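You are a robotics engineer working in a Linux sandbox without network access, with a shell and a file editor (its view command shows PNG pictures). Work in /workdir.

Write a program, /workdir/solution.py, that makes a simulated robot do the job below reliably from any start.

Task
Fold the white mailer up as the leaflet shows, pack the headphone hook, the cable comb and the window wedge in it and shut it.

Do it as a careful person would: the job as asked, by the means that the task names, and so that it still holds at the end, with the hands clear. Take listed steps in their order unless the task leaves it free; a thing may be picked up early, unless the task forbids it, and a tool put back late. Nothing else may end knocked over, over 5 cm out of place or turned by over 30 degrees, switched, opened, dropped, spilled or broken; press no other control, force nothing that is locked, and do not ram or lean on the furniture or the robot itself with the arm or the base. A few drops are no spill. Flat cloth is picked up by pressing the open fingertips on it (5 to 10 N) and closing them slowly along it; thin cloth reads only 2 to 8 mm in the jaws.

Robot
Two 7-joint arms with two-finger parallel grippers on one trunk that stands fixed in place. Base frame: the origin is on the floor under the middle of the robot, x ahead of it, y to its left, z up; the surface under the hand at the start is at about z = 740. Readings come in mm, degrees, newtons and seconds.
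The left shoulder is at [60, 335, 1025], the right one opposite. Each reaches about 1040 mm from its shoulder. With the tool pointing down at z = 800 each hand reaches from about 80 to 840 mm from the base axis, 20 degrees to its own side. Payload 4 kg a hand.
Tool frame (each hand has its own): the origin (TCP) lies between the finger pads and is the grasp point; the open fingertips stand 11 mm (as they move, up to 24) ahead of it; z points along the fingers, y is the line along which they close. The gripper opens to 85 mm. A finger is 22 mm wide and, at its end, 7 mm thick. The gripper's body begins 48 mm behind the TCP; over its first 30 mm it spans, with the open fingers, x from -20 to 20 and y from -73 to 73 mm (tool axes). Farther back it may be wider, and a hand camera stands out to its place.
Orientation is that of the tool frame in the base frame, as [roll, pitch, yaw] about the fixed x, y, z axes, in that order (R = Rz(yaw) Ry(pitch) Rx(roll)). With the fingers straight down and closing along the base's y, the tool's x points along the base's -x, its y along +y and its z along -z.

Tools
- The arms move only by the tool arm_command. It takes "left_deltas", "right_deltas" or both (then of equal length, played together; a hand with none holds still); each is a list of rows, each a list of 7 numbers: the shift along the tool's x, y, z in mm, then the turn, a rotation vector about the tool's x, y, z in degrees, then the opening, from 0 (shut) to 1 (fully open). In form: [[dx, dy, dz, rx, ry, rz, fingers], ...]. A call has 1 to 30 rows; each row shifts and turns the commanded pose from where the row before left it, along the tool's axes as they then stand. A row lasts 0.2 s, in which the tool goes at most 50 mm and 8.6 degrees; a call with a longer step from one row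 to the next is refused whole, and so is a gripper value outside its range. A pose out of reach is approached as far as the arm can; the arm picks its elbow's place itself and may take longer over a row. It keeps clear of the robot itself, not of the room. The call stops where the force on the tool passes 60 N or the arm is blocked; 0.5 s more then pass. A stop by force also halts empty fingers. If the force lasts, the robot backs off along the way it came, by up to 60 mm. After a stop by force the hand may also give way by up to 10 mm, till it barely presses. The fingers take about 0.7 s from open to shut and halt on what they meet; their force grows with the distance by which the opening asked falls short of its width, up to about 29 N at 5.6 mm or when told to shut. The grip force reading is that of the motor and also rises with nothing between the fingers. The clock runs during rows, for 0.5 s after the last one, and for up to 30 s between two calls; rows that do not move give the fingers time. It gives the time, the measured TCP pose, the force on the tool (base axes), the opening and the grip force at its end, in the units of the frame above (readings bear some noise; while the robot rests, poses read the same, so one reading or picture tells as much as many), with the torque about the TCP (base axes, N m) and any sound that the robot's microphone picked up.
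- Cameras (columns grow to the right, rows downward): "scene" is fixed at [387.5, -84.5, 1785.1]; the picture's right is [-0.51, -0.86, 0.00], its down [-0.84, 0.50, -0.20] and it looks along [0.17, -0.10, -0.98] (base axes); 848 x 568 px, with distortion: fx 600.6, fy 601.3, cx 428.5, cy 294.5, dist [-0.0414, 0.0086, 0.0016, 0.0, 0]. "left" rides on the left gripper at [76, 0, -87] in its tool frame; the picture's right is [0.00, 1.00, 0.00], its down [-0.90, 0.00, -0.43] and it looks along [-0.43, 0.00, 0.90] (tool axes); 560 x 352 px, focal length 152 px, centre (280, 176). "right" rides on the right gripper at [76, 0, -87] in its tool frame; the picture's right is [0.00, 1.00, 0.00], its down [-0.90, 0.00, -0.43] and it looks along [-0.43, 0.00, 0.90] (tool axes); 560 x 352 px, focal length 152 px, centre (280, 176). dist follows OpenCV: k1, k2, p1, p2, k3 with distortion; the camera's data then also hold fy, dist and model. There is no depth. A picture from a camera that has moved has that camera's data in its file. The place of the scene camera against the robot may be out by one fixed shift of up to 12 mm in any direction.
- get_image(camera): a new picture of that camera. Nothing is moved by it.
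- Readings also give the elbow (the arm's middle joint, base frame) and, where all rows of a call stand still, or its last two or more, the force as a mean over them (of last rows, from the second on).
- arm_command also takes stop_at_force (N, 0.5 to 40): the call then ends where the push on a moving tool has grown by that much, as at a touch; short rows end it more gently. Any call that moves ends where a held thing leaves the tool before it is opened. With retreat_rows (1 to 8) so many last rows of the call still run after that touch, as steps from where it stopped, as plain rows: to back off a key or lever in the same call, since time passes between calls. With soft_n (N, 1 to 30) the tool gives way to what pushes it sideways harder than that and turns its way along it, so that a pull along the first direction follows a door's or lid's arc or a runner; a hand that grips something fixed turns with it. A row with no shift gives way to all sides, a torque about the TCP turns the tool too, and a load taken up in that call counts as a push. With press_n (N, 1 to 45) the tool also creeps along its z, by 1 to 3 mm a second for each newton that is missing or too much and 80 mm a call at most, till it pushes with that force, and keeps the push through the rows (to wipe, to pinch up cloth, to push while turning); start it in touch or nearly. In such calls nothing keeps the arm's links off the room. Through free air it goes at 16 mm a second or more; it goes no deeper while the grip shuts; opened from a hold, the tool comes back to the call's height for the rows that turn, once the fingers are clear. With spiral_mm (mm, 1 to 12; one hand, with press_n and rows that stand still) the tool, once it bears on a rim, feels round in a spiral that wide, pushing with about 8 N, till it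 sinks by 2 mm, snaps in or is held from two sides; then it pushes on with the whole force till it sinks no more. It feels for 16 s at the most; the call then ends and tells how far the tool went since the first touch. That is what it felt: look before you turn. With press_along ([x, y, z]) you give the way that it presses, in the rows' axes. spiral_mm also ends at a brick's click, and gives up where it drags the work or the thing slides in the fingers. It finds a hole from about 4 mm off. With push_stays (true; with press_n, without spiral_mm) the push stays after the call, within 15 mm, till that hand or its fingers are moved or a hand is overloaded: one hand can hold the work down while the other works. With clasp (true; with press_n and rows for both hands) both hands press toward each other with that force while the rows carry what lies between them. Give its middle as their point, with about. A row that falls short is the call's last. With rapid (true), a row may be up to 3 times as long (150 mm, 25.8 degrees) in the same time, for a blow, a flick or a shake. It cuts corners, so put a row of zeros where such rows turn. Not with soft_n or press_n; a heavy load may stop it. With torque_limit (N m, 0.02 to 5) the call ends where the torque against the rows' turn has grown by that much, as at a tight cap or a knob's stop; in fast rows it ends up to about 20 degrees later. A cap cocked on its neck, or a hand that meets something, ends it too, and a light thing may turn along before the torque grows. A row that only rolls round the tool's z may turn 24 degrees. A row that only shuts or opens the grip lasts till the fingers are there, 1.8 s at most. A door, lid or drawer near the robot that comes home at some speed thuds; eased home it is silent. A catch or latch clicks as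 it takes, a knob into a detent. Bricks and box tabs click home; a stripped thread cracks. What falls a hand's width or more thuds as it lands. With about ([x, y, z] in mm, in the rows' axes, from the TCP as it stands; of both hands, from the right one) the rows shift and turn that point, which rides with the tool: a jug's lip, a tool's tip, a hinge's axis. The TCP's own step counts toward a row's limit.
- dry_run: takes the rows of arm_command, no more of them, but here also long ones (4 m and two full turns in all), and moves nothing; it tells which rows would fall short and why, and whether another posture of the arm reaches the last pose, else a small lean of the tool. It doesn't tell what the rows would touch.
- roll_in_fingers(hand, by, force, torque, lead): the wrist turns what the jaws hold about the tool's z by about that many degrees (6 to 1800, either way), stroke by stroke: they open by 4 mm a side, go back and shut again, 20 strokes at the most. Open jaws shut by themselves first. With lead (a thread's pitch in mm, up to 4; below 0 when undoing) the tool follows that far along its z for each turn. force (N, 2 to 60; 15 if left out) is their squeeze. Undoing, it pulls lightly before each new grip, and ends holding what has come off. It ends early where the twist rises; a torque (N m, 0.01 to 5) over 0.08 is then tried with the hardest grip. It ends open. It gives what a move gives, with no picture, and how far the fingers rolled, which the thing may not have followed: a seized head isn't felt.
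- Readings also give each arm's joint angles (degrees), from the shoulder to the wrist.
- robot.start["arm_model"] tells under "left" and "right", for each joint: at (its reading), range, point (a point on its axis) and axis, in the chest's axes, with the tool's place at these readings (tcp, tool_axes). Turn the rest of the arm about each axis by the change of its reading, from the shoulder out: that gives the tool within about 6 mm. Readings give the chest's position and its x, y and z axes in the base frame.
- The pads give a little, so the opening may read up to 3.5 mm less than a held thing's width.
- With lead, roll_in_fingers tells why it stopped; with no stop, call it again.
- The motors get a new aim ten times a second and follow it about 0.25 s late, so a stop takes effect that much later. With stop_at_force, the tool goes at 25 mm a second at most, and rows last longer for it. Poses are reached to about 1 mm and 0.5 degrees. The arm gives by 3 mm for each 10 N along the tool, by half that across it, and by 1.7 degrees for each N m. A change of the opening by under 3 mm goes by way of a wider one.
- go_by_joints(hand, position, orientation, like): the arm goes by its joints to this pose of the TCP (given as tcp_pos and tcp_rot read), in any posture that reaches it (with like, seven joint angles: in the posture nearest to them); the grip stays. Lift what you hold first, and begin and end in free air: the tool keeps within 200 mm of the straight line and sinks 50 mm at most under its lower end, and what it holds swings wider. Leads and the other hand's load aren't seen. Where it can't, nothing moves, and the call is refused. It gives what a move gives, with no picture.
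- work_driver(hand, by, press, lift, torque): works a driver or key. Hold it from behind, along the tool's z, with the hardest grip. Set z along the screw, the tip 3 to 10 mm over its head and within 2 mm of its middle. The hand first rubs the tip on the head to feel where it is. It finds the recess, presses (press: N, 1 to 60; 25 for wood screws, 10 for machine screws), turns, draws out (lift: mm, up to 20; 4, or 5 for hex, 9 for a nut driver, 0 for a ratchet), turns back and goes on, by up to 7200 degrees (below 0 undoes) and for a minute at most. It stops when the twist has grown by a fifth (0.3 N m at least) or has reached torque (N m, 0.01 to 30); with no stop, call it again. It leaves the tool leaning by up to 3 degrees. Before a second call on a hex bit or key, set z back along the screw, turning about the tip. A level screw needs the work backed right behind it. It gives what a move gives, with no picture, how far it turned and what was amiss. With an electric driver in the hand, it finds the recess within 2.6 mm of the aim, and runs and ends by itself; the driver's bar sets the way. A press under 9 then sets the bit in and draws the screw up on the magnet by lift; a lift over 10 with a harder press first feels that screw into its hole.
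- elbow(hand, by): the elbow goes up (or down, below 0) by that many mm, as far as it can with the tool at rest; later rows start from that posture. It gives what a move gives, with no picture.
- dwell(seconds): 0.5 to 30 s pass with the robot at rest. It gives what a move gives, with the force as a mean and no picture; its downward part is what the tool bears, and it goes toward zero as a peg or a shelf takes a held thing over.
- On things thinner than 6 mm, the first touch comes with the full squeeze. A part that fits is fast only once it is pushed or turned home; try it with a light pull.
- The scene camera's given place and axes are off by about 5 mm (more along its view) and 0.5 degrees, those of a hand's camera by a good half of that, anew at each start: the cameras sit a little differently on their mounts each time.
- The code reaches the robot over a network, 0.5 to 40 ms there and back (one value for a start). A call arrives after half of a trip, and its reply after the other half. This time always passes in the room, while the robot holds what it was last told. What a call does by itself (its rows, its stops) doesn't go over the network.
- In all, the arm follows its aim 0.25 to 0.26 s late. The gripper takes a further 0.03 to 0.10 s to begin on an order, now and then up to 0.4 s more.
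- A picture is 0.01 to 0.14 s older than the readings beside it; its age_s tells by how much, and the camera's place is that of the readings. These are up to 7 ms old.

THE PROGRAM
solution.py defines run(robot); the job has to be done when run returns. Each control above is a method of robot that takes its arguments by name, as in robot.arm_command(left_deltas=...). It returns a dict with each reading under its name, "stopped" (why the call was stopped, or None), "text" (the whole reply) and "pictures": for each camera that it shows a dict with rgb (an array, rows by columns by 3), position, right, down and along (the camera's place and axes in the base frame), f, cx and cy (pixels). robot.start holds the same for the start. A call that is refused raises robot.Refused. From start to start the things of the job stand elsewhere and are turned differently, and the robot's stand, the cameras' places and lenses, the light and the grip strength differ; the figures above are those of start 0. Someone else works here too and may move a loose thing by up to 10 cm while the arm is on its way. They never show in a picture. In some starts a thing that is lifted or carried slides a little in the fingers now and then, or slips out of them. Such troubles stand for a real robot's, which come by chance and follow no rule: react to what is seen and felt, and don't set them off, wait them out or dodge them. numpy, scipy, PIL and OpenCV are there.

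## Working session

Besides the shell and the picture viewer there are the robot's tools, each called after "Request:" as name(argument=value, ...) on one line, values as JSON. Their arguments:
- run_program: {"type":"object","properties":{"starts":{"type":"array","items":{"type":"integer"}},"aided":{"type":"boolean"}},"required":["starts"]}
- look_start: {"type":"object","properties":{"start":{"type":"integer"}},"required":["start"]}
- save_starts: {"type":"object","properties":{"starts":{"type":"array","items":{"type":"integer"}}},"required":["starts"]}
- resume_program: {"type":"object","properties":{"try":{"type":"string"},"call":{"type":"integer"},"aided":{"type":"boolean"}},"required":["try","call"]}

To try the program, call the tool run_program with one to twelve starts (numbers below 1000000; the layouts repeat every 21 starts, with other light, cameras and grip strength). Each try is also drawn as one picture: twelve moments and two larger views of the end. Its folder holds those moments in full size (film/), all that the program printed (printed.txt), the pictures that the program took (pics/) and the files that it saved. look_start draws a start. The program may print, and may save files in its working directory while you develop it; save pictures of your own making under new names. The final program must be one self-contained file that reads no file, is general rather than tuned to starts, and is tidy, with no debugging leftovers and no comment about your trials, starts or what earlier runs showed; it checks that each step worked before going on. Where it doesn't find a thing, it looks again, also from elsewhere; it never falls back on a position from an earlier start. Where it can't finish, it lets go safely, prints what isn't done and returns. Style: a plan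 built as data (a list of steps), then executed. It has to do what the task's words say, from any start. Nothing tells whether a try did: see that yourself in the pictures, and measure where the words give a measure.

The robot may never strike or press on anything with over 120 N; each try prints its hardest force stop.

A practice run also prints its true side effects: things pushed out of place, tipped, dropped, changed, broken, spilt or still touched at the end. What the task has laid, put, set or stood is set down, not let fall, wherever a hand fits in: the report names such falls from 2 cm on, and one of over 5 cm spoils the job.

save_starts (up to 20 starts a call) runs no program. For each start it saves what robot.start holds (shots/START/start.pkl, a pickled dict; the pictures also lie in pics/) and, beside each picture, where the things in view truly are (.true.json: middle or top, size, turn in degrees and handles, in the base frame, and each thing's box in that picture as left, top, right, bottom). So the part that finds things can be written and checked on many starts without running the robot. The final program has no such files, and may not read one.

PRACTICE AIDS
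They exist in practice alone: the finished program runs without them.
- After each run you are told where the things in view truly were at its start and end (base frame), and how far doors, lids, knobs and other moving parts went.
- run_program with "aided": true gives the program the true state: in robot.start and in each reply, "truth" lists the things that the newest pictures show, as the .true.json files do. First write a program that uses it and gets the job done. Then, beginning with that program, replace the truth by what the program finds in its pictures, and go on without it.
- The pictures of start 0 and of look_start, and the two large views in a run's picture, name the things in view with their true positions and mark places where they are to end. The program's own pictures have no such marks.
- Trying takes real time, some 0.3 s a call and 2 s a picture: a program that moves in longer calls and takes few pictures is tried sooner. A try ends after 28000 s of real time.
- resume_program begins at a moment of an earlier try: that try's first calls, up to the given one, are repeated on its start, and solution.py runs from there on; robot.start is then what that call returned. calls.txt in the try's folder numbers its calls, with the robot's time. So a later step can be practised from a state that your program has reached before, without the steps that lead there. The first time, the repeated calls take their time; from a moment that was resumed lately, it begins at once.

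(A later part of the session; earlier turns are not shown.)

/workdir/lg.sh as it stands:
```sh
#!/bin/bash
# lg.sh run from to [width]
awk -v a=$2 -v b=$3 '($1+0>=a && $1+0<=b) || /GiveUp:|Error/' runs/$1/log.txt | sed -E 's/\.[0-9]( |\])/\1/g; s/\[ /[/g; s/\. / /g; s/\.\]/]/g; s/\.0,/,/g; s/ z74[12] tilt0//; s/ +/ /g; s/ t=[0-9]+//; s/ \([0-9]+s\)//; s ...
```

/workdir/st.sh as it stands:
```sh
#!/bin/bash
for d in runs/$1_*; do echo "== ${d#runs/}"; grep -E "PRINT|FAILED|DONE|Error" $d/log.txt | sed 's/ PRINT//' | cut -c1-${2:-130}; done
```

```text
start 104: the program ran to its end; ended at 675 s after 472 calls; force stops 0; side effects: none; picture: runs/053_start104/film.png
truly, at the start (base frame, mm): white mailer middle [552.0, -50.0, 741.0], turned -63.0 degrees; headphone hook middle [721.0, -305.0, 748.0], turned 22.0 degrees; white mailer inside top [556.0, -48.0, 743.0], turned -63.0 degrees; cable comb middle [716.0, 305.0, 748.0], turned 111.0 degrees; window wedge middle [765.0, -162.0, 748.0], turned 166.0 degrees; white mailer left inner wall middle [464.0, 123.0, 741.0], turned to 0.0 degrees (shut 90.0, open 0.0); white mailer right front ear middle [527.0, -192.0, 741.0], turned to -0.0 degrees (shut 90.0, open 0.0); white mailer left wall top middle [480.0, 92.0, 741.0], turned to 0.0 degrees (shut 90.0, open 0.0); white mailer left back ear middle [577.0, 92.0, 741.0], turned to 0.0 degrees (shut 90.0, open 0.0); white mailer left outer wall middle [496.0, 61.0, 741.0], turned to -0.0 degrees (shut 90.0, open 0.0); white mailer right wall top middle [624.0, -193.0, 741.0], turned to 0.0 degrees (shut 90.0, open 0.0); white mailer right outer wall middle [609.0, -162.0, 741.0], turned to -0.0 degrees (shut 90.0, open 0.0); white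 mailer right inner wall middle [640.0, -223.0, 741.0], turned to 0.0 degrees (shut 90.0, open 0.0); white mailer front wall middle [474.0, -90.0, 741.0], turned to 0.0 degrees (shut 90.0, open 0.0); white mailer left lid wing middle [660.0, 123.0, 741.0], turned to 0.0 degrees (shut 90.0, open 0.0); white mailer left front ear middle [423.0, 13.0, 741.0], turned to -0.0 degrees (shut 90.0, open 0.0)
truly, at the end (base frame, mm): white mailer middle [567.0, -5.0, 741.0], turned -85.0 degrees; white mailer right wall top middle [575.0, -95.0, 804.0], turned to 91.0 degrees (shut 90.0, open 0.0); white mailer left wall top middle [559.0, 85.0, 804.0], turned to 92.4 degrees (shut 90.0, open 0.0); white mailer right outer wall middle [575.0, -98.0, 773.0], turned to 89.6 degrees (shut 90.0, open 0.0); white mailer left outer wall middle [559.0, 88.0, 773.0], turned to 89.6 degrees (shut 90.0, open 0.0); white mailer right inner wall middle [574.0, -91.0, 773.0], turned to 88.3 degrees (shut 90.0, open 0.0); white mailer right lid wing middle [575.0, -84.0, 780.0], turned to 97.7 degrees (shut 90.0, open 0.0); white mailer left inner wall middle [560.0, 81.0, 773.0], turned to 86.9 degrees (shut 90.0, open 0.0); white mailer lid middle [568.0, -5.0, 803.0], turned to 91.0 degrees (shut 90.0, open 0.0); white mailer tuck flap middle [514.0, -10.0, 774.0], turned to 88.5 degrees (shut 90.0, open 0.0); white mailer front wall middle [509.0, -10.0, 773.0], turned to 87.7 degrees (shut 90.0, open 0.0); white mailer back wall middle [623.0, 0.0, 773.0], turned to 90.4 degrees (shut 90.0, open 0.0)
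truly, parts that move: white mailer left inner wall turns from 90 (shut) to 0 (open) degrees: 0 at the start, 0 to 108.4 on the way, 86.9 at the end; white mailer right front ear turns from 90 (shut) to 0 (open) degrees: -0 at the start, -3.2 to 159 on the way, 89.5 at the end; white mailer left wall top turns from 90 (shut) to 0 (open) degrees: 0 at the start, -1.2 to 99 on the way, 92.4 at the end; white mailer left back ear turns from 90 (shut) to 0 (open) degrees: 0 at the start, -33.8 to 157.9 on the way, 89.5 at the end; white mailer left outer wall turns from 90 (shut) to 0 (open) degrees: -0 at the start, -0 to 90.4 on the way, 89.6 at the end; white mailer right wall top turns from 90 (shut) to 0 (open) degrees: 0 at the start, 0 to 94 on the way, 91 at the end; white mailer right outer wall turns from 90 (shut) to 0 (open) degrees: -0 at the start, -0.2 to 90.4 on the way, 89.6 at the end; white mailer right inner wall turns from 90 (shut) to 0 (open) degrees: 0 at the start, 0 to 121.2 on the way, 88.3 at the end

start 109: the program ran to its end; ended at 661 s after 473 calls; force stops 0; side effects: none; picture: runs/053_start109/film.png
truly, at the start (base frame, mm): white mailer middle [561.0, 2.0, 741.0], turned -64.0 degrees; headphone hook middle [889.0, -206.0, 748.0], turned -48.0 degrees; white mailer inside top [564.0, 3.0, 743.0], turned -64.0 degrees; cable comb middle [631.0, 307.0, 748.0], turned 136.0 degrees; window wedge middle [693.0, -263.0, 748.0], turned -112.0 degrees; white mailer right front ear middle [532.0, -140.0, 741.0], turned to -0.0 degrees (shut 90.0, open 0.0); white mailer right wall top middle [630.0, -142.0, 741.0], turned to 0.0 degrees (shut 90.0, open 0.0); white mailer left wall top middle [491.0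, 146.0, 741.0], turned to 0.0 degrees (shut 90.0, open 0.0); white mailer left inner wall middle [477.0, 177.0, 741.0], turned to 0.0 degrees (shut 90.0, open 0.0); white mailer right inner wall middle [645.0, -173.0, 741.0], turned to 0.0 degrees (shut 90.0, open 0.0); white mailer right outer wall middle [615.0, -111.0, 741.0], turned to -0.0 degrees (shut 90.0, open 0.0); white mailer left front ear middle [433.0, 68.0, 741.0], turned to -0.0 degrees (shut 90.0, open 0.0); white mailer left outer wall middle [506.0, 114.0, 741.0], turned to -0.0 degrees (shut 90.0, open 0.0); white mailer front wall middle [482.0, -36.0, 741.0], turned to 0.0 degrees (shut 90.0, open 0.0); white mailer left back ear middle [589.0, 143.0, 741.0], turned to 0.0 degrees (shut 90.0, open 0.0); white mailer right back ear middle [689.0, -64.0, 741.0], turned to 0.0 degrees (shut 90.0, open 0.0)
truly, at the end (base frame, mm): white mailer middle [564.0, 8.0, 741.0], turned -87.0 degrees; white mailer right wall top middle [570.0, -82.0, 805.0], turned to 85.8 degrees (shut 90.0, open 0.0); white mailer left wall top middle [559.0, 98.0, 805.0], turned to 89.2 degrees (shut 90.0, open 0.0); white mailer right outer wall middle [570.0, -85.0, 773.0], turned to 89.6 degrees (shut 90.0, open 0.0); white mailer right inner wall middle [570.0, -78.0, 774.0], turned to 93.6 degrees (shut 90.0, open 0.0); white mailer left outer wall middle [559.0, 102.0, 773.0], turned to 89.6 degrees (shut 90.0, open 0.0); white mailer right lid wing middle [571.0, -70.0, 781.0], turned to 98.4 degrees (shut 90.0, open 0.0); white mailer left inner wall middle [559.0, 95.0, 774.0], turned to 90.1 degrees (shut 90.0, open 0.0); white mailer lid middle [567.0, 9.0, 804.0], turned to 91.5 degrees (shut 90.0, open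 0.0); white mailer tuck flap middle [512.0, 5.0, 775.0], turned to 87.9 degrees (shut 90.0, open 0.0); white mailer front wall middle [508.0, 5.0, 773.0], turned to 89.4 degrees (shut 90.0, open 0.0); white mailer back wall middle [621.0, 12.0, 773.0], turned to 89.3 degrees (shut 90.0, open 0.0)
truly, parts that move: white mailer right front ear turns from 90 (shut) to 0 (open) degrees: -0 at the start, -2.6 to 158.9 on the way, 89.5 at the end; white mailer right wall top turns from 90 (shut) to 0 (open) degrees: 0 at the start, 0 to 86.9 on the way, 85.8 at the end; white mailer left wall top turns from 90 (shut) to 0 (open) degrees: 0 at the start, -1.2 to 90.1 on the way, 89.2 at the end; white mailer left inner wall turns from 90 (shut) to 0 (open) degrees: 0 at the start, 0 to 107.1 on the way, 90.1 at the end; white mailer right inner wall turns from 90 (shut) to 0 (open) degrees: 0 at the start, 0 to 120.8 on the way, 93.6 at the end; white mailer right outer wall turns from 90 (shut) to 0 (open) degrees: -0 at the start, -0 to 90.5 on the way, 89.6 at the end; white mailer left front ear turns from 90 (shut) to 0 (open) degrees: -0 at the start, -2.6 to 162.1 on the way, 89.5 at the end; white mailer left outer wall turns from 90 (shut) to 0 (open) degrees: -0 at the start, -0 to 90.4 on the way, 89.6 at the end

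start 110: the program ran to its end; ended at 677 s after 496 calls; force stops 0; side effects: none; picture: runs/053_start110/film.png
truly, at the start (base frame, mm): white mailer middle [557.0, -41.0, 741.0], turned -62.0 degrees; headphone hook middle [557.0, -318.0, 748.0], turned -71.0 degrees; white mailer inside top [561.0, -39.0, 743.0], turned -62.0 degrees; cable comb middle [747.0, 212.0, 748.0], turned -49.0 degrees; window wedge middle [684.0, -424.0, 748.0], turned -52.0 degrees; white mailer right front ear middle [534.0, -183.0, 741.0], turned to -0.0 degrees (shut 90.0, open 0.0); white mailer right inner wall middle [648.0, -213.0, 741.0], turned to 0.0 degrees (shut 90.0, open 0.0); white mailer right wall top middle [632.0, -182.0, 741.0], turned to 0.0 degrees (shut 90.0, open 0.0); white mailer left inner wall middle [466.0, 131.0, 741.0], turned to 0.0 degrees (shut 90.0, open 0.0); white mailer left wall top middle [482.0, 101.0, 741.0], turned to 0.0 degrees (shut 90.0, open 0.0); white mailer left outer wall middle [499.0, 70.0, 741.0], turned to -0.0 degrees (shut 90.0, open 0.0); white mailer right outer wall middle [615.0, -151.0, 741.0], turned to -0.0 degrees (shut 90.0, open 0.0); white mailer left front ear middle [427.0, 20.0, 741.0], turned to -0.0 degrees (shut 90.0, open 0.0); white mailer left back ear middle [580.0, 101.0, 741.0], turned to 0.0 degrees (shut 90.0, open 0.0); white mailer front wall middle [480.0, -82.0, 741.0], turned to 0.0 degrees (shut 90.0, open 0.0); white mailer right back ear middle [687.0, -102.0, 741.0], turned to 0.0 degrees (shut 90.0, open 0.0)
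truly, at the end (base frame, mm): white mailer middle [576.0, -1.0, 741.0], turned -88.0 degrees; white mailer left wall top middle [573.0, 89.0, 804.0], turned to 92.5 degrees (shut 90.0, open 0.0); white mailer right wall top middle [579.0, -91.0, 804.0], turned to 91.5 degrees (shut 90.0, open 0.0); white mailer left outer wall middle [573.0, 92.0, 773.0], turned to 89.6 degrees (shut 90.0, open 0.0); white mailer right outer wall middle [579.0, -95.0, 773.0], turned to 89.6 degrees (shut 90.0, open 0.0); white mailer left inner wall middle [573.0, 85.0, 773.0], turned to 86.9 degrees (shut 90.0, open 0.0); white mailer right inner wall middle [579.0, -87.0, 773.0], turned to 87.9 degrees (shut 90.0, open 0.0); white mailer right lid wing middle [581.0, -80.0, 780.0], turned to 97.9 degrees (shut 90.0, open 0.0); white mailer lid middle [578.0, -1.0, 803.0], turned to 92.0 degrees (shut 90.0, open 0.0); white mailer front wall middle [519.0, -3.0, 773.0], turned to 88.4 degrees (shut 90.0, open 0.0); white mailer tuck flap middle [523.0, -3.0, 773.0], turned to 87.4 degrees (shut 90.0, open 0.0); white mailer back wall middle [633.0, 1.0, 773.0], turned to 89.7 degrees (shut 90.0, open 0.0)
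truly, parts that move: white mailer right front ear turns from 90 (shut) to 0 (open) degrees: -0 at the start, -2.9 to 159.8 on the way, 89.5 at the end; white mailer right inner wall turns from 90 (shut) to 0 (open) degrees: 0 at the start, 0 to 121.4 on the way, 87.9 at the end; white mailer right wall top turns from 90 (shut) to 0 (open) degrees: 0 at the start, 0 to 92.7 on the way, 91.5 at the end; white mailer left inner wall turns from 90 (shut) to 0 (open) degrees: 0 at the start, 0 to 109.8 on the way, 86.9 at the end; white mailer left wall top turns from 90 (shut) to 0 (open) degrees: 0 at the start, -1.2 to 98.2 on the way, 92.5 at the end; white mailer left outer wall turns from 90 (shut) to 0 (open) degrees: -0 at the start, -0 to 90.4 on the way, 89.6 at the end; white mailer right outer wall turns from 90 (shut) to 0 (open) degrees: -0 at the start, -0 to 90.4 on the way, 89.6 at the end; white mailer left front ear turns from 90 (shut) to 0 (open) degrees: -0 at the start, -2.9 to 162.1 on the way, 89.5 at the end

start 113: the program ran to its end; ended at 764 s after 566 calls; force stops 0; side effects: none; picture: runs/053_start113/film.png
truly, at the start (base frame, mm): white mailer middle [634.0, 8.0, 741.0], turned 74.0 degrees; headphone hook middle [572.0, -291.0, 748.0], turned -46.0 degrees; white mailer inside top [631.0, 9.0, 743.0], turned 74.0 degrees; cable comb middle [572.0, 311.0, 748.0], turned 18.0 degrees; window wedge middle [713.0, -199.0, 748.0], turned 47.0 degrees; white mailer left inner wall middle [580.0, -178.0, 741.0], turned to 0.0 degrees (shut 90.0, open 0.0); white mailer right lid wing middle [496.0, 158.0, 741.0], turned to 0.0 degrees (shut 90.0, open 0.0); white mailer tuck flap middle [388.0, 80.0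, 741.0], turned to -0.0 degrees (shut 90.0, open 0.0); white mailer lid middle [467.0, 57.0, 741.0], turned to -0.0 degrees (shut 90.0, open 0.0); white mailer left wall top middle [590.0, -145.0, 741.0], turned to 0.0 degrees (shut 90.0, open 0.0); white mailer left back ear middle [519.0, -78.0, 741.0], turned to 0.0 degrees (shut 90.0, open 0.0); white mailer right back ear middle [583.0, 143.0, 741.0], turned to 0.0 degrees (shut 90.0, open 0.0); white mailer left outer wall middle [599.0, -112.0, 741.0], turned to -0.0 degrees (shut 90.0, open 0.0); white mailer back wall middle [550.0, 33.0, 741.0], turned to -0.0 degrees (shut 90.0, open 0.0); white mailer left lid wing middle [437.0, -44.0, 741.0], turned to 0.0 degrees (shut 90.0, open 0.0); white mailer left front ear middle [685.0, -127.0, 741.0], turned to -0.0 degrees (shut 90.0, open 0.0)
truly, at the end (base frame, mm): white mailer middle [576.0, 22.0, 741.0], turned -89.0 degrees; white mailer right wall top middle [578.0, -68.0, 805.0], turned to 88.9 degrees (shut 90.0, open 0.0); white mailer left wall top middle [574.0, 112.0, 804.0], turned to 93.5 degrees (shut 90.0, open 0.0); white mailer right outer wall middle [578.0, -72.0, 773.0], turned to 89.5 degrees (shut 90.0, open 0.0); white mailer right inner wall middle [578.0, -65.0, 774.0], turned to 90.4 degrees (shut 90.0, open 0.0); white mailer right lid wing middle [582.0, -60.0, 779.0], turned to 90.4 degrees (shut 90.0, open 0.0); white mailer left outer wall middle [574.0, 115.0, 773.0], turned to 89.6 degrees (shut 90.0, open 0.0); white mailer left inner wall middle [574.0, 108.0, 773.0], turned to 85.8 degrees (shut 90.0, open 0.0); white mailer lid middle [580.0, 22.0, 803.0], turned to 94.2 degrees (shut 90.0, open 0.0); white mailer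 front wall middle [519.0, 21.0, 773.0], turned to 89.5 degrees (shut 90.0, open 0.0); white mailer tuck flap middle [524.0, 21.0, 773.0], turned to 85.1 degrees (shut 90.0, open 0.0); white mailer back wall middle [633.0, 23.0, 773.0], turned to 87.7 degrees (shut 90.0, open 0.0); leaflet middle [899.0, 162.0, 873.0], turned -73.0 degrees
truly, parts that move: white mailer left inner wall turns from 90 (shut) to 0 (open) degrees: 0 at the start, 0 to 109.3 on the way, 85.8 at the end; white mailer right lid wing turns from 90 (shut) to 0 (open) degrees: 0 at the start, 0 to 157.6 on the way, 90.4 at the end; white mailer tuck flap turns from 90 (shut) to 0 (open) degrees: -0 at the start, -0 to 115.7 on the way, 85.1 at the end; white mailer lid turns from 90 (shut) to 0 (open) degrees: -0 at the start, -7.8 to 94.2 on the way, 94.2 at the end; white mailer left wall top turns from 90 (shut) to 0 (open) degrees: 0 at the start, -1.2 to 99.4 on the way, 93.5 at the end; white mailer left back ear turns from 90 (shut) to 0 (open) degrees: 0 at the start, -34.3 to 154.6 on the way, 89.5 at the end; white mailer right back ear turns from 90 (shut) to 0 (open) degrees: 0 at the start, -34.3 to 155.2 on the way, 89.5 at the end; white mailer left outer wall turns from 90 (shut) to 0 (open) degrees: -0 at the start, -0 to 90.4 on the way, 89.6 at the end

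start 114: the program ran to its end; ended at 638 s after 478 calls; force stops 0; side effects: none; picture: runs/053_start114/film.png
truly, at the start (base frame, mm): white mailer middle [506.0, 53.0, 741.0], turned -90.0 degrees; headphone hook middle [598.0, -248.0, 748.0], turned 156.0 degrees; white mailer inside top [510.0, 53.0, 743.0], turned -90.0 degrees; cable comb middle [725.0, 258.0, 748.0], turned -5.0 degrees; window wedge middle [635.0, -130.0, 748.0], turned 28.0 degrees; white mailer left wall top middle [505.0, 213.0, 741.0], turned to 0.0 degrees (shut 90.0, open 0.0); white mailer left outer wall middle [505.0, 178.0, 741.0], turned to -0.0 degrees (shut 90.0, open 0.0); white mailer left inner wall middle [505.0, 247.0, 741.0], turned to 0.0 degrees (shut 90.0, open 0.0); white mailer left front ear middle [419.0, 168.0, 741.0], turned to -0.0 degrees (shut 90.0, open 0.0); white mailer left back ear middle [592.0, 169.0, 741.0], turned to 0.0 degrees (shut 90.0, open 0.0); white mailer right inner wall middle [507.0, -141.0, 741.0], turned to 0.0 degrees (shut 90.0, open 0.0); white mailer front wall middle [418.0, 53.0, 741.0], turned to 0.0 degrees (shut 90.0, open 0.0); white mailer back wall middle [594.0, 54.0, 741.0], turned to -0.0 degrees (shut 90.0, open 0.0); white mailer left lid wing middle [680.0, 159.0, 741.0], turned to 0.0 degrees (shut 90.0, open 0.0); white mailer right wall top middle [507.0, -107.0, 741.0], turned to 0.0 degrees (shut 90.0, open 0.0); white mailer right outer wall middle [507.0, -72.0, 741.0], turned to -0.0 degrees (shut 90.0, open 0.0)
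truly, at the end (base frame, mm): white mailer middle [573.0, 11.0, 741.0], turned -89.0 degrees; white mailer left wall top middle [571.0, 101.0, 804.0], turned to 92.7 degrees (shut 90.0, open 0.0); white mailer right wall top middle [575.0, -80.0, 805.0], turned to 89.6 degrees (shut 90.0, open 0.0); white mailer left front ear middle [537.0, 100.0, 774.0], turned to 89.5 degrees (shut 90.0, open 0.0); white mailer right front ear middle [541.0, -80.0, 774.0], turned to 89.5 degrees (shut 90.0, open 0.0); white mailer left outer wall middle [571.0, 104.0, 773.0], turned to 89.6 degrees (shut 90.0, open 0.0); white mailer right outer wall middle [575.0, -83.0, 773.0], turned to 89.6 degrees (shut 90.0, open 0.0); white mailer right lid wing middle [576.0, -70.0, 781.0], turned to 92.9 degrees (shut 90.0, open 0.0); white mailer left inner wall middle [571.0, 97.0, 773.0], turned to 86.6 degrees (shut 90.0, open 0.0); white mailer left lid wing middle [573.0, 89.0, 781.0], turned to 99.3 degrees (shut 90.0, open 0.0); white mailer right inner wall middle [575.0, -76.0, 774.0], turned to 89.7 degrees (shut 90.0, open 0.0); white mailer lid middle [574.0, 11.0, 804.0], turned to 90.3 degrees (shut 90.0, open 0.0); white mailer tuck flap middle [519.0, 9.0, 775.0], turned to 88.9 degrees (shut 90.0, open 0.0); white mailer front wall middle [514.0, 9.0, 773.0], turned to 85.3 degrees (shut 90.0, open 0.0); white mailer back wall middle [629.0, 12.0, 773.0], turned to 90.4 degrees (shut 90.0, open 0.0)
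truly, parts that move: white mailer left wall top turns from 90 (shut) to 0 (open) degrees: 0 at the start, -1.2 to 99.2 on the way, 92.7 at the end; white mailer left outer wall turns from 90 (shut) to 0 (open) degrees: -0 at the start, -0 to 90.4 on the way, 89.6 at the end; white mailer left inner wall turns from 90 (shut) to 0 (open) degrees: 0 at the start, 0 to 109.5 on the way, 86.6 at the end; white mailer left front ear turns from 90 (shut) to 0 (open) degrees: -0 at the start, -1.9 to 162.2 on the way, 89.5 at the end; white mailer left back ear turns from 90 (shut) to 0 (open) degrees: 0 at the start, -32.2 to 158.2 on the way, 89.5 at the end; white mailer right inner wall turns from 90 (shut) to 0 (open) degrees: 0 at the start, 0 to 122.3 on the way, 89.7 at the end; white mailer front wall turns from 90 (shut) to 0 (open) degrees: 0 at the start, 0 to 135.4 on the way, 85.3 at the end; white mailer back wall turns from 90 (shut) to 0 (open) degrees: -0 at the start, -0.1 to 149.3 on the way, 90.4 at the end

start 115: the program ran to its end; ended at 705 s after 505 calls; force stops 0; side effects: none; picture: runs/053_start115/film.png
truly, at the start (base frame, mm): white mailer middle [498.0, -157.0, 741.0], turned -75.0 degrees; headphone hook middle [715.0, -377.0, 748.0], turned -25.0 degrees; white mailer inside top [502.0, -156.0, 743.0], turned -75.0 degrees; cable comb middle [672.0, 113.0, 748.0], turned 21.0 degrees; window wedge middle [787.0, -270.0, 748.0], turned -8.0 degrees; white mailer left inner wall middle [448.0, 31.0, 741.0], turned to 0.0 degrees (shut 90.0, open 0.0); white mailer left back ear middle [552.0, -23.0, 741.0], turned to 0.0 degrees (shut 90.0, open 0.0); white mailer left wall top middle [457.0, -3.0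, 741.0], turned to 0.0 degrees (shut 90.0, open 0.0); white mailer left lid wing middle [640.0, -10.0, 741.0], turned to 0.0 degrees (shut 90.0, open 0.0); white mailer left outer wall middle [466.0, -36.0, 741.0], turned to -0.0 degrees (shut 90.0, open 0.0); white mailer right inner wall middle [549.0, -344.0, 741.0], turned to 0.0 degrees (shut 90.0, open 0.0); white mailer right wall top middle [540.0, -311.0, 741.0], turned to 0.0 degrees (shut 90.0, open 0.0); white mailer right front ear middle [444.0, -290.0, 741.0], turned to -0.0 degrees (shut 90.0, open 0.0); white mailer right outer wall middle [531.0, -278.0, 741.0], turned to -0.0 degrees (shut 90.0, open 0.0); white mailer left front ear middle [385.0, -68.0, 741.0], turned to -0.0 degrees (shut 90.0, open 0.0); white mailer back wall middle [583.0, -134.0, 741.0], turned to -0.0 degrees (shut 90.0, open 0.0)
truly, at the end (base frame, mm): white mailer middle [575.0, -3.0, 741.0], turned -88.0 degrees; white mailer left wall top middle [572.0, 87.0, 804.0], turned to 93.0 degrees (shut 90.0, open 0.0); white mailer right wall top middle [577.0, -93.0, 804.0], turned to 91.0 degrees (shut 90.0, open 0.0); white mailer left outer wall middle [572.0, 91.0, 773.0], turned to 89.6 degrees (shut 90.0, open 0.0); white mailer right outer wall middle [577.0, -96.0, 773.0], turned to 89.6 degrees (shut 90.0, open 0.0); white mailer left lid wing middle [573.0, 77.0, 781.0], turned to 95.7 degrees (shut 90.0, open 0.0); white mailer left inner wall middle [572.0, 84.0, 773.0], turned to 86.3 degrees (shut 90.0, open 0.0); white mailer right lid wing middle [577.0, -82.0, 781.0], turned to 95.6 degrees (shut 90.0, open 0.0); white mailer right inner wall middle [577.0, -89.0, 773.0], turned to 88.4 degrees (shut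 90.0, open 0.0); white mailer lid middle [575.0, -3.0, 804.0], turned to 89.6 degrees (shut 90.0, open 0.0); white mailer tuck flap middle [521.0, -4.0, 775.0], turned to 90.0 degrees (shut 90.0, open 0.0); white mailer front wall middle [518.0, -4.0, 773.0], turned to 89.1 degrees (shut 90.0, open 0.0); white mailer back wall middle [630.0, -1.0, 773.0], turned to 91.2 degrees (shut 90.0, open 0.0)
truly, parts that move: white mailer left inner wall turns from 90 (shut) to 0 (open) degrees: 0 at the start, 0 to 108.9 on the way, 86.3 at the end; white mailer left back ear turns from 90 (shut) to 0 (open) degrees: 0 at the start, -35.2 to 157.6 on the way, 89.5 at the end; white mailer left wall top turns from 90 (shut) to 0 (open) degrees: 0 at the start, -1.3 to 98.8 on the way, 93 at the end; white mailer left lid wing turns from 90 (shut) to 0 (open) degrees: 0 at the start, 0 to 168.4 on the way, 95.7 at the end; white mailer left outer wall turns from 90 (shut) to 0 (open) degrees: -0 at the start, -0 to 90.4 on the way, 89.6 at the end; white mailer right inner wall turns from 90 (shut) to 0 (open) degrees: 0 at the start, 0 to 122 on the way, 88.4 at the end; white mailer right wall top turns from 90 (shut) to 0 (open) degrees: 0 at the start, 0 to 93 on the way, 91 at the end; white mailer right front ear turns from 90 (shut) to 0 (open) degrees: -0 at the start, -4.8 to 161.4 on the way, 89.5 at the end

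start 118: the program ran to its end; ended at 654 s after 473 calls; force stops 0; side effects: none; picture: runs/053_start118/film.png
truly, at the start (base frame, mm): white mailer middle [495.0, 50.0, 741.0], turned -108.0 degrees; headphone hook middle [774.0, -231.0, 748.0], turned -90.0 degrees; white mailer inside top [498.0, 49.0, 743.0], turned -108.0 degrees; cable comb middle [756.0, 283.0, 748.0], turned -49.0 degrees; window wedge middle [570.0, -171.0, 748.0], turned -160.0 degrees; white mailer right inner wall middle [434.0, -134.0, 741.0], turned to 0.0 degrees (shut 90.0, open 0.0); white mailer right back ear middle [541.0, -86.0, 741.0], turned to 0.0 degrees (shut 90.0, open 0.0); white mailer right wall top middle [445.0, -102.0, 741.0], turned to 0.0 degrees (shut 90.0, open 0.0); white mailer right outer wall middle [456.0, -68.0, 741.0], turned to -0.0 degrees (shut 90.0, open 0.0); white mailer left wall top middle [544.0, 202.0, 741.0], turned to 0.0 degrees (shut 90.0, open 0.0); white mailer left outer wall middle [533.0, 169.0, 741.0], turned to -0.0 degrees (shut 90.0, open 0.0); white mailer left front ear middle [448.0, 187.0, 741.0], turned to -0.0 degrees (shut 90.0, open 0.0); white mailer left inner wall middle [555.0, 235.0, 741.0], turned to 0.0 degrees (shut 90.0, open 0.0); white mailer right lid wing middle [628.0, -104.0, 741.0], turned to 0.0 degrees (shut 90.0, open 0.0); white mailer left back ear middle [613.0, 133.0, 741.0], turned to 0.0 degrees (shut 90.0, open 0.0); white mailer right front ear middle [376.0, -32.0, 741.0], turned to -0.0 degrees (shut 90.0, open 0.0)
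truly, at the end (base frame, mm): white mailer middle [563.0, 19.0, 741.0], turned -88.0 degrees; white mailer left wall top middle [559.0, 109.0, 804.0], turned to 92.5 degrees (shut 90.0, open 0.0); white mailer right wall top middle [567.0, -71.0, 804.0], turned to 90.7 degrees (shut 90.0, open 0.0); white mailer left outer wall middle [559.0, 112.0, 773.0], turned to 89.6 degrees (shut 90.0, open 0.0); white mailer right outer wall middle [567.0, -75.0, 773.0], turned to 89.6 degrees (shut 90.0, open 0.0); white mailer left inner wall middle [559.0, 105.0, 773.0], turned to 86.9 degrees (shut 90.0, open 0.0); white mailer left lid wing middle [562.0, 98.0, 780.0], turned to 97.4 degrees (shut 90.0, open 0.0); white mailer right lid wing middle [568.0, -62.0, 780.0], turned to 93.4 degrees (shut 90.0, open 0.0); white mailer right inner wall middle [566.0, -67.0, 773.0], turned to 88.6 degrees (shut 90.0, open 0.0); white mailer lid middle [565.0, 19.0, 804.0], turned to 91.5 degrees (shut 90.0, open 0.0); white mailer tuck flap middle [510.0, 17.0, 774.0], turned to 88.0 degrees (shut 90.0, open 0.0); white mailer front wall middle [506.0, 17.0, 773.0], turned to 89.3 degrees (shut 90.0, open 0.0); white mailer back wall middle [620.0, 21.0, 773.0], turned to 89.5 degrees (shut 90.0, open 0.0)
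truly, parts that move: white mailer right inner wall turns from 90 (shut) to 0 (open) degrees: 0 at the start, 0 to 121.4 on the way, 88.6 at the end; white mailer right back ear turns from 90 (shut) to 0 (open) degrees: 0 at the start, -36.3 to 153 on the way, 89.5 at the end; white mailer right wall top turns from 90 (shut) to 0 (open) degrees: 0 at the start, 0 to 92.9 on the way, 90.7 at the end; white mailer right outer wall turns from 90 (shut) to 0 (open) degrees: -0 at the start, -0 to 90.4 on the way, 89.6 at the end; white mailer left wall top turns from 90 (shut) to 0 (open) degrees: 0 at the start, -1.2 to 99 on the way, 92.5 at the end; white mailer left outer wall turns from 90 (shut) to 0 (open) degrees: -0 at the start, -0 to 90.4 on the way, 89.6 at the end; white mailer left front ear turns from 90 (shut) to 0 (open) degrees: -0 at the start, -5.1 to 161.6 on the way, 89.5 at the end; white mailer left inner wall turns from 90 (shut) to 0 (open) degrees: 0 at the start, 0 to 109.8 on the way, 86.9 at the end
```

```bash
cd /workdir; ./st.sh 053; cat runs/053_start101/printed.txt | tail -5; ls runs/053_start101 | head -20; ls runs/053_start101/film
```

```text
== 053_start101
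457 DONE
== 053_start102
477 DONE
== 053_start103
402 fold the tuck flap: the fingers have slid off the side wall
483 DONE
== 053_start104
472 DONE
== 053_start109
473 DONE
== 053_start110
61 get the cable comb out of the way: the cable comb is not in the fingers
84 get the cable comb out of the way: the move has stopped: stopped in row 8 (left hand): the held thing left the tool; the comman
496 DONE
== 053_start113
566 DONE
== 053_start114
478 DONE
== 053_start115
47 get the cable comb out of the way: the move has stopped: stopped in row 10 (left hand): the held thing left the tool; the comma
91 get the window wedge out of the way: the move has stopped: stopped in row 7 (right hand): the held thing left the tool; the com
505 DONE
== 053_start118
473 DONE
calls.txt
film
film.png
log.txt
look018.pkl
look021.pkl
look024.pkl
look027.pkl
look030.pkl
look034.pkl
look039.pkl
look052.pkl
look055.pkl
look061.pkl
look075.pkl
look080.pkl
look093.pkl
look102.pkl
look109.pkl
look120.pkl
00_0s.png
01_24s.png
02_96s.png
03_182s.png
04_266s.png
05_344s.png
06_426s.png
07_481s.png
08_510s.png
09_546s.png
10_597s.png
11_633s.png
```

View /workdir/runs/053_start109/film.png

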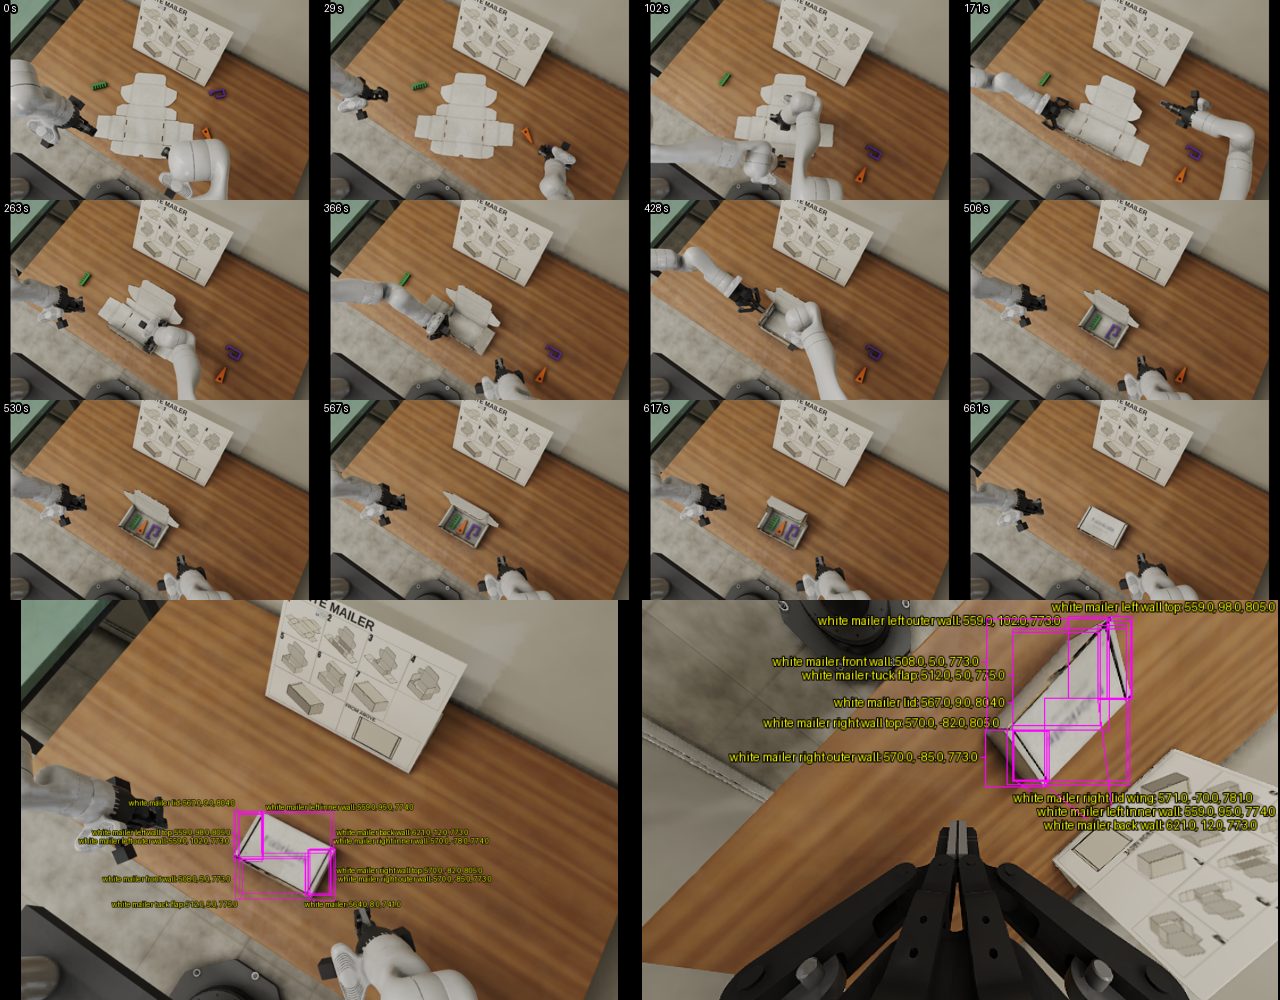

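```bash
cd /workdir; cat > tmp/ends.py <<'EOF'
import sys, glob, cv2, numpy as np
rows=[]
for d in sorted(glob.glob(f'runs/{sys.argv[1]}_*')):
    fs=sorted(glob.glob(d+'/film/*.png')); tiles=[]
    last=cv2.imread(fs[-1]); H,W=last.shape[:2]
    for f in (fs[-3],fs[-2],fs[-1]):
        im=cv2.imread(f); c=im[int(H*.33):int(H*.88), int(W*.25):int(W*.68)]
        c=cv2.resize(c,(250,214),interpolation=cv2.INTER_AREA); cv2.putText(c,d.split('start')[1]+' '+f.split('_')[-1][:-4],(3,14),0,.5,(0,255,255),1); tiles.append(c)
    rows.append(np.hstack(tiles))
if len(rows)%2: rows.append(rows[0]*0)
cv2.imwrite('tmp/ends.png',np.vstack([np.hstack(rows[i:i+2]) for i in range(0,len(rows),2)]))
EOF
python3 tmp/ends.py 053; ./lg.sh 053_start103 385 425 220
```

```text
385 take |+ [516 94 4] e[-1 0 -0] F[0 -0 2] g26
386 carry |+ [515 94 25] e[-1 0 20] F[0 -0 -0] g26
387 carry |+ [228 -38 31] e[-289 -132 4] F[0 0 -0] g26
388 carry |+ [-6 -11 28] e[-236 24 -4] F[0 0 0 ] g26
389 set_down |+ [-9 -8 7] e[-2 1 -22] F[-0 -0 -0] g26 stopped in row 7 (
390 set_down |+ [-9 -10 9] e[-0 -1 1 ] F[0 -0 0] g37
391 set_down |+ [-6 -31 114] e[2 -22 105] F[0 0 -0] g37
392 stand_back |+ [212 -72 174] e[224 -41 59] F[0 -0 -0] g0 |- [-216 -75 170] e[0 0 -0] F[0 -0 -0] g0
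395 LOOK pack B=88 wR=10 | [590 9 -90] q0.51
398 FIND window wedge [595 16 748 ] -1 up1 
398 STEP fold the tuck flap
399 press_wall |+ [214 -74 170] e[0 -1 -1] F[0 -0 -0] g0 |- [-136 -14 109] e[70 62 -64] F[0 -0 -0] g0
400 press_wall |- [-89 -4 73] e[45 10 -36] F[-0 0 0] g0
401 press_wall |- [-88 -5 42 ] e[-1 -0 -30] F[0 -0 0] g0
402 press_wall |- [-88 -5 29] e[0 -0 -12] F[-0 0 0] g0
402 PRINT fold the tuck flap: the fingers have slid off the side wall
403 draw_out |+ [214 -74 174] e[0 0 3] F[-0 -0 1] g30 |- [-91 -6 32] e[-2 -1 2] F[0 -0 -0] g30
404 draw_out |+ [236 -89 260] e[21 -14 86] F[0 -0 0] g30 |- [-147 -13 101] e[-57 -7 69] F[-0 1 -0] g30
405 rise |+ [238 -89 261] e[1 0 0] F[-0 -0 0] g30 |- [-149 -15 131] e[-1 -1 30] F[0 0 0] g30
406 stand_back |+ [215 -75 166] e[-22 14 -94] F[0 -0 -0] g0 |- [-215 -75 171] e[-57 -62 45] F[0 -0 -0] g0
409 LOOK carry_out B=88 wR=10 | [591 -11 -88] q0.51
410 press_wall |+ [215 -76 169] e[24 7 1] F[-0 0 0] g0 |- [-135 -15 109] e[94 54 -65] F[0 -0 -0] g0
411 press_wall |- [-85 -6 71] e[49 8 -38 ] F[-0 0 -0] g0
412 press_wall |- [-85 -6 67] e[1 -1 -4] F[-4 -6 22 ] g0
413 press_wall |- [-86 -6 67] e[0 -3 8] F[0 1 20] g0
416 LOOK press_wall B=88 wR=10 | [591 -11 -88] q0.51
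417 fold_tuck |+ [154 69 248] e[-49 148 64] F[0 0 -0] g56
418 fold_tuck |+ [54 65 203] e[-99 -4 -45 ] F[0 0 0] g56
419 fold_tuck |+ [54 67 202] e[4 0 1] F[0 0 0] g3
420 fold_tuck |+ [53 56 167] e[-0 -20 -46] F[-3 -2 4] g3
421 fold_tuck |+ [53 56 167] e[-0 -1 1] F[-3 -2 2 ] g3 |- [-85 -7 67] e[3 1 8] F[0 0 20] g0
422 fold_tuck |+ [54 41 188] e[0 -15 30] F[-3 0 0] g3
423 fold_tuck |+ [155 -0 213] e[100 -41 25] F[0 0 -0] g30
424 leave_wall |- [-213 -77 164] e[-114 -70 109] F[-0 -0 1 ] g0
425 stand_back |+ [217 -76 172] e[48 -73 -22] F[-0 0 -0] g0 |- [-215 -75 171 ] e[-2 2 7 ] F[-0 0 -0] g0
```

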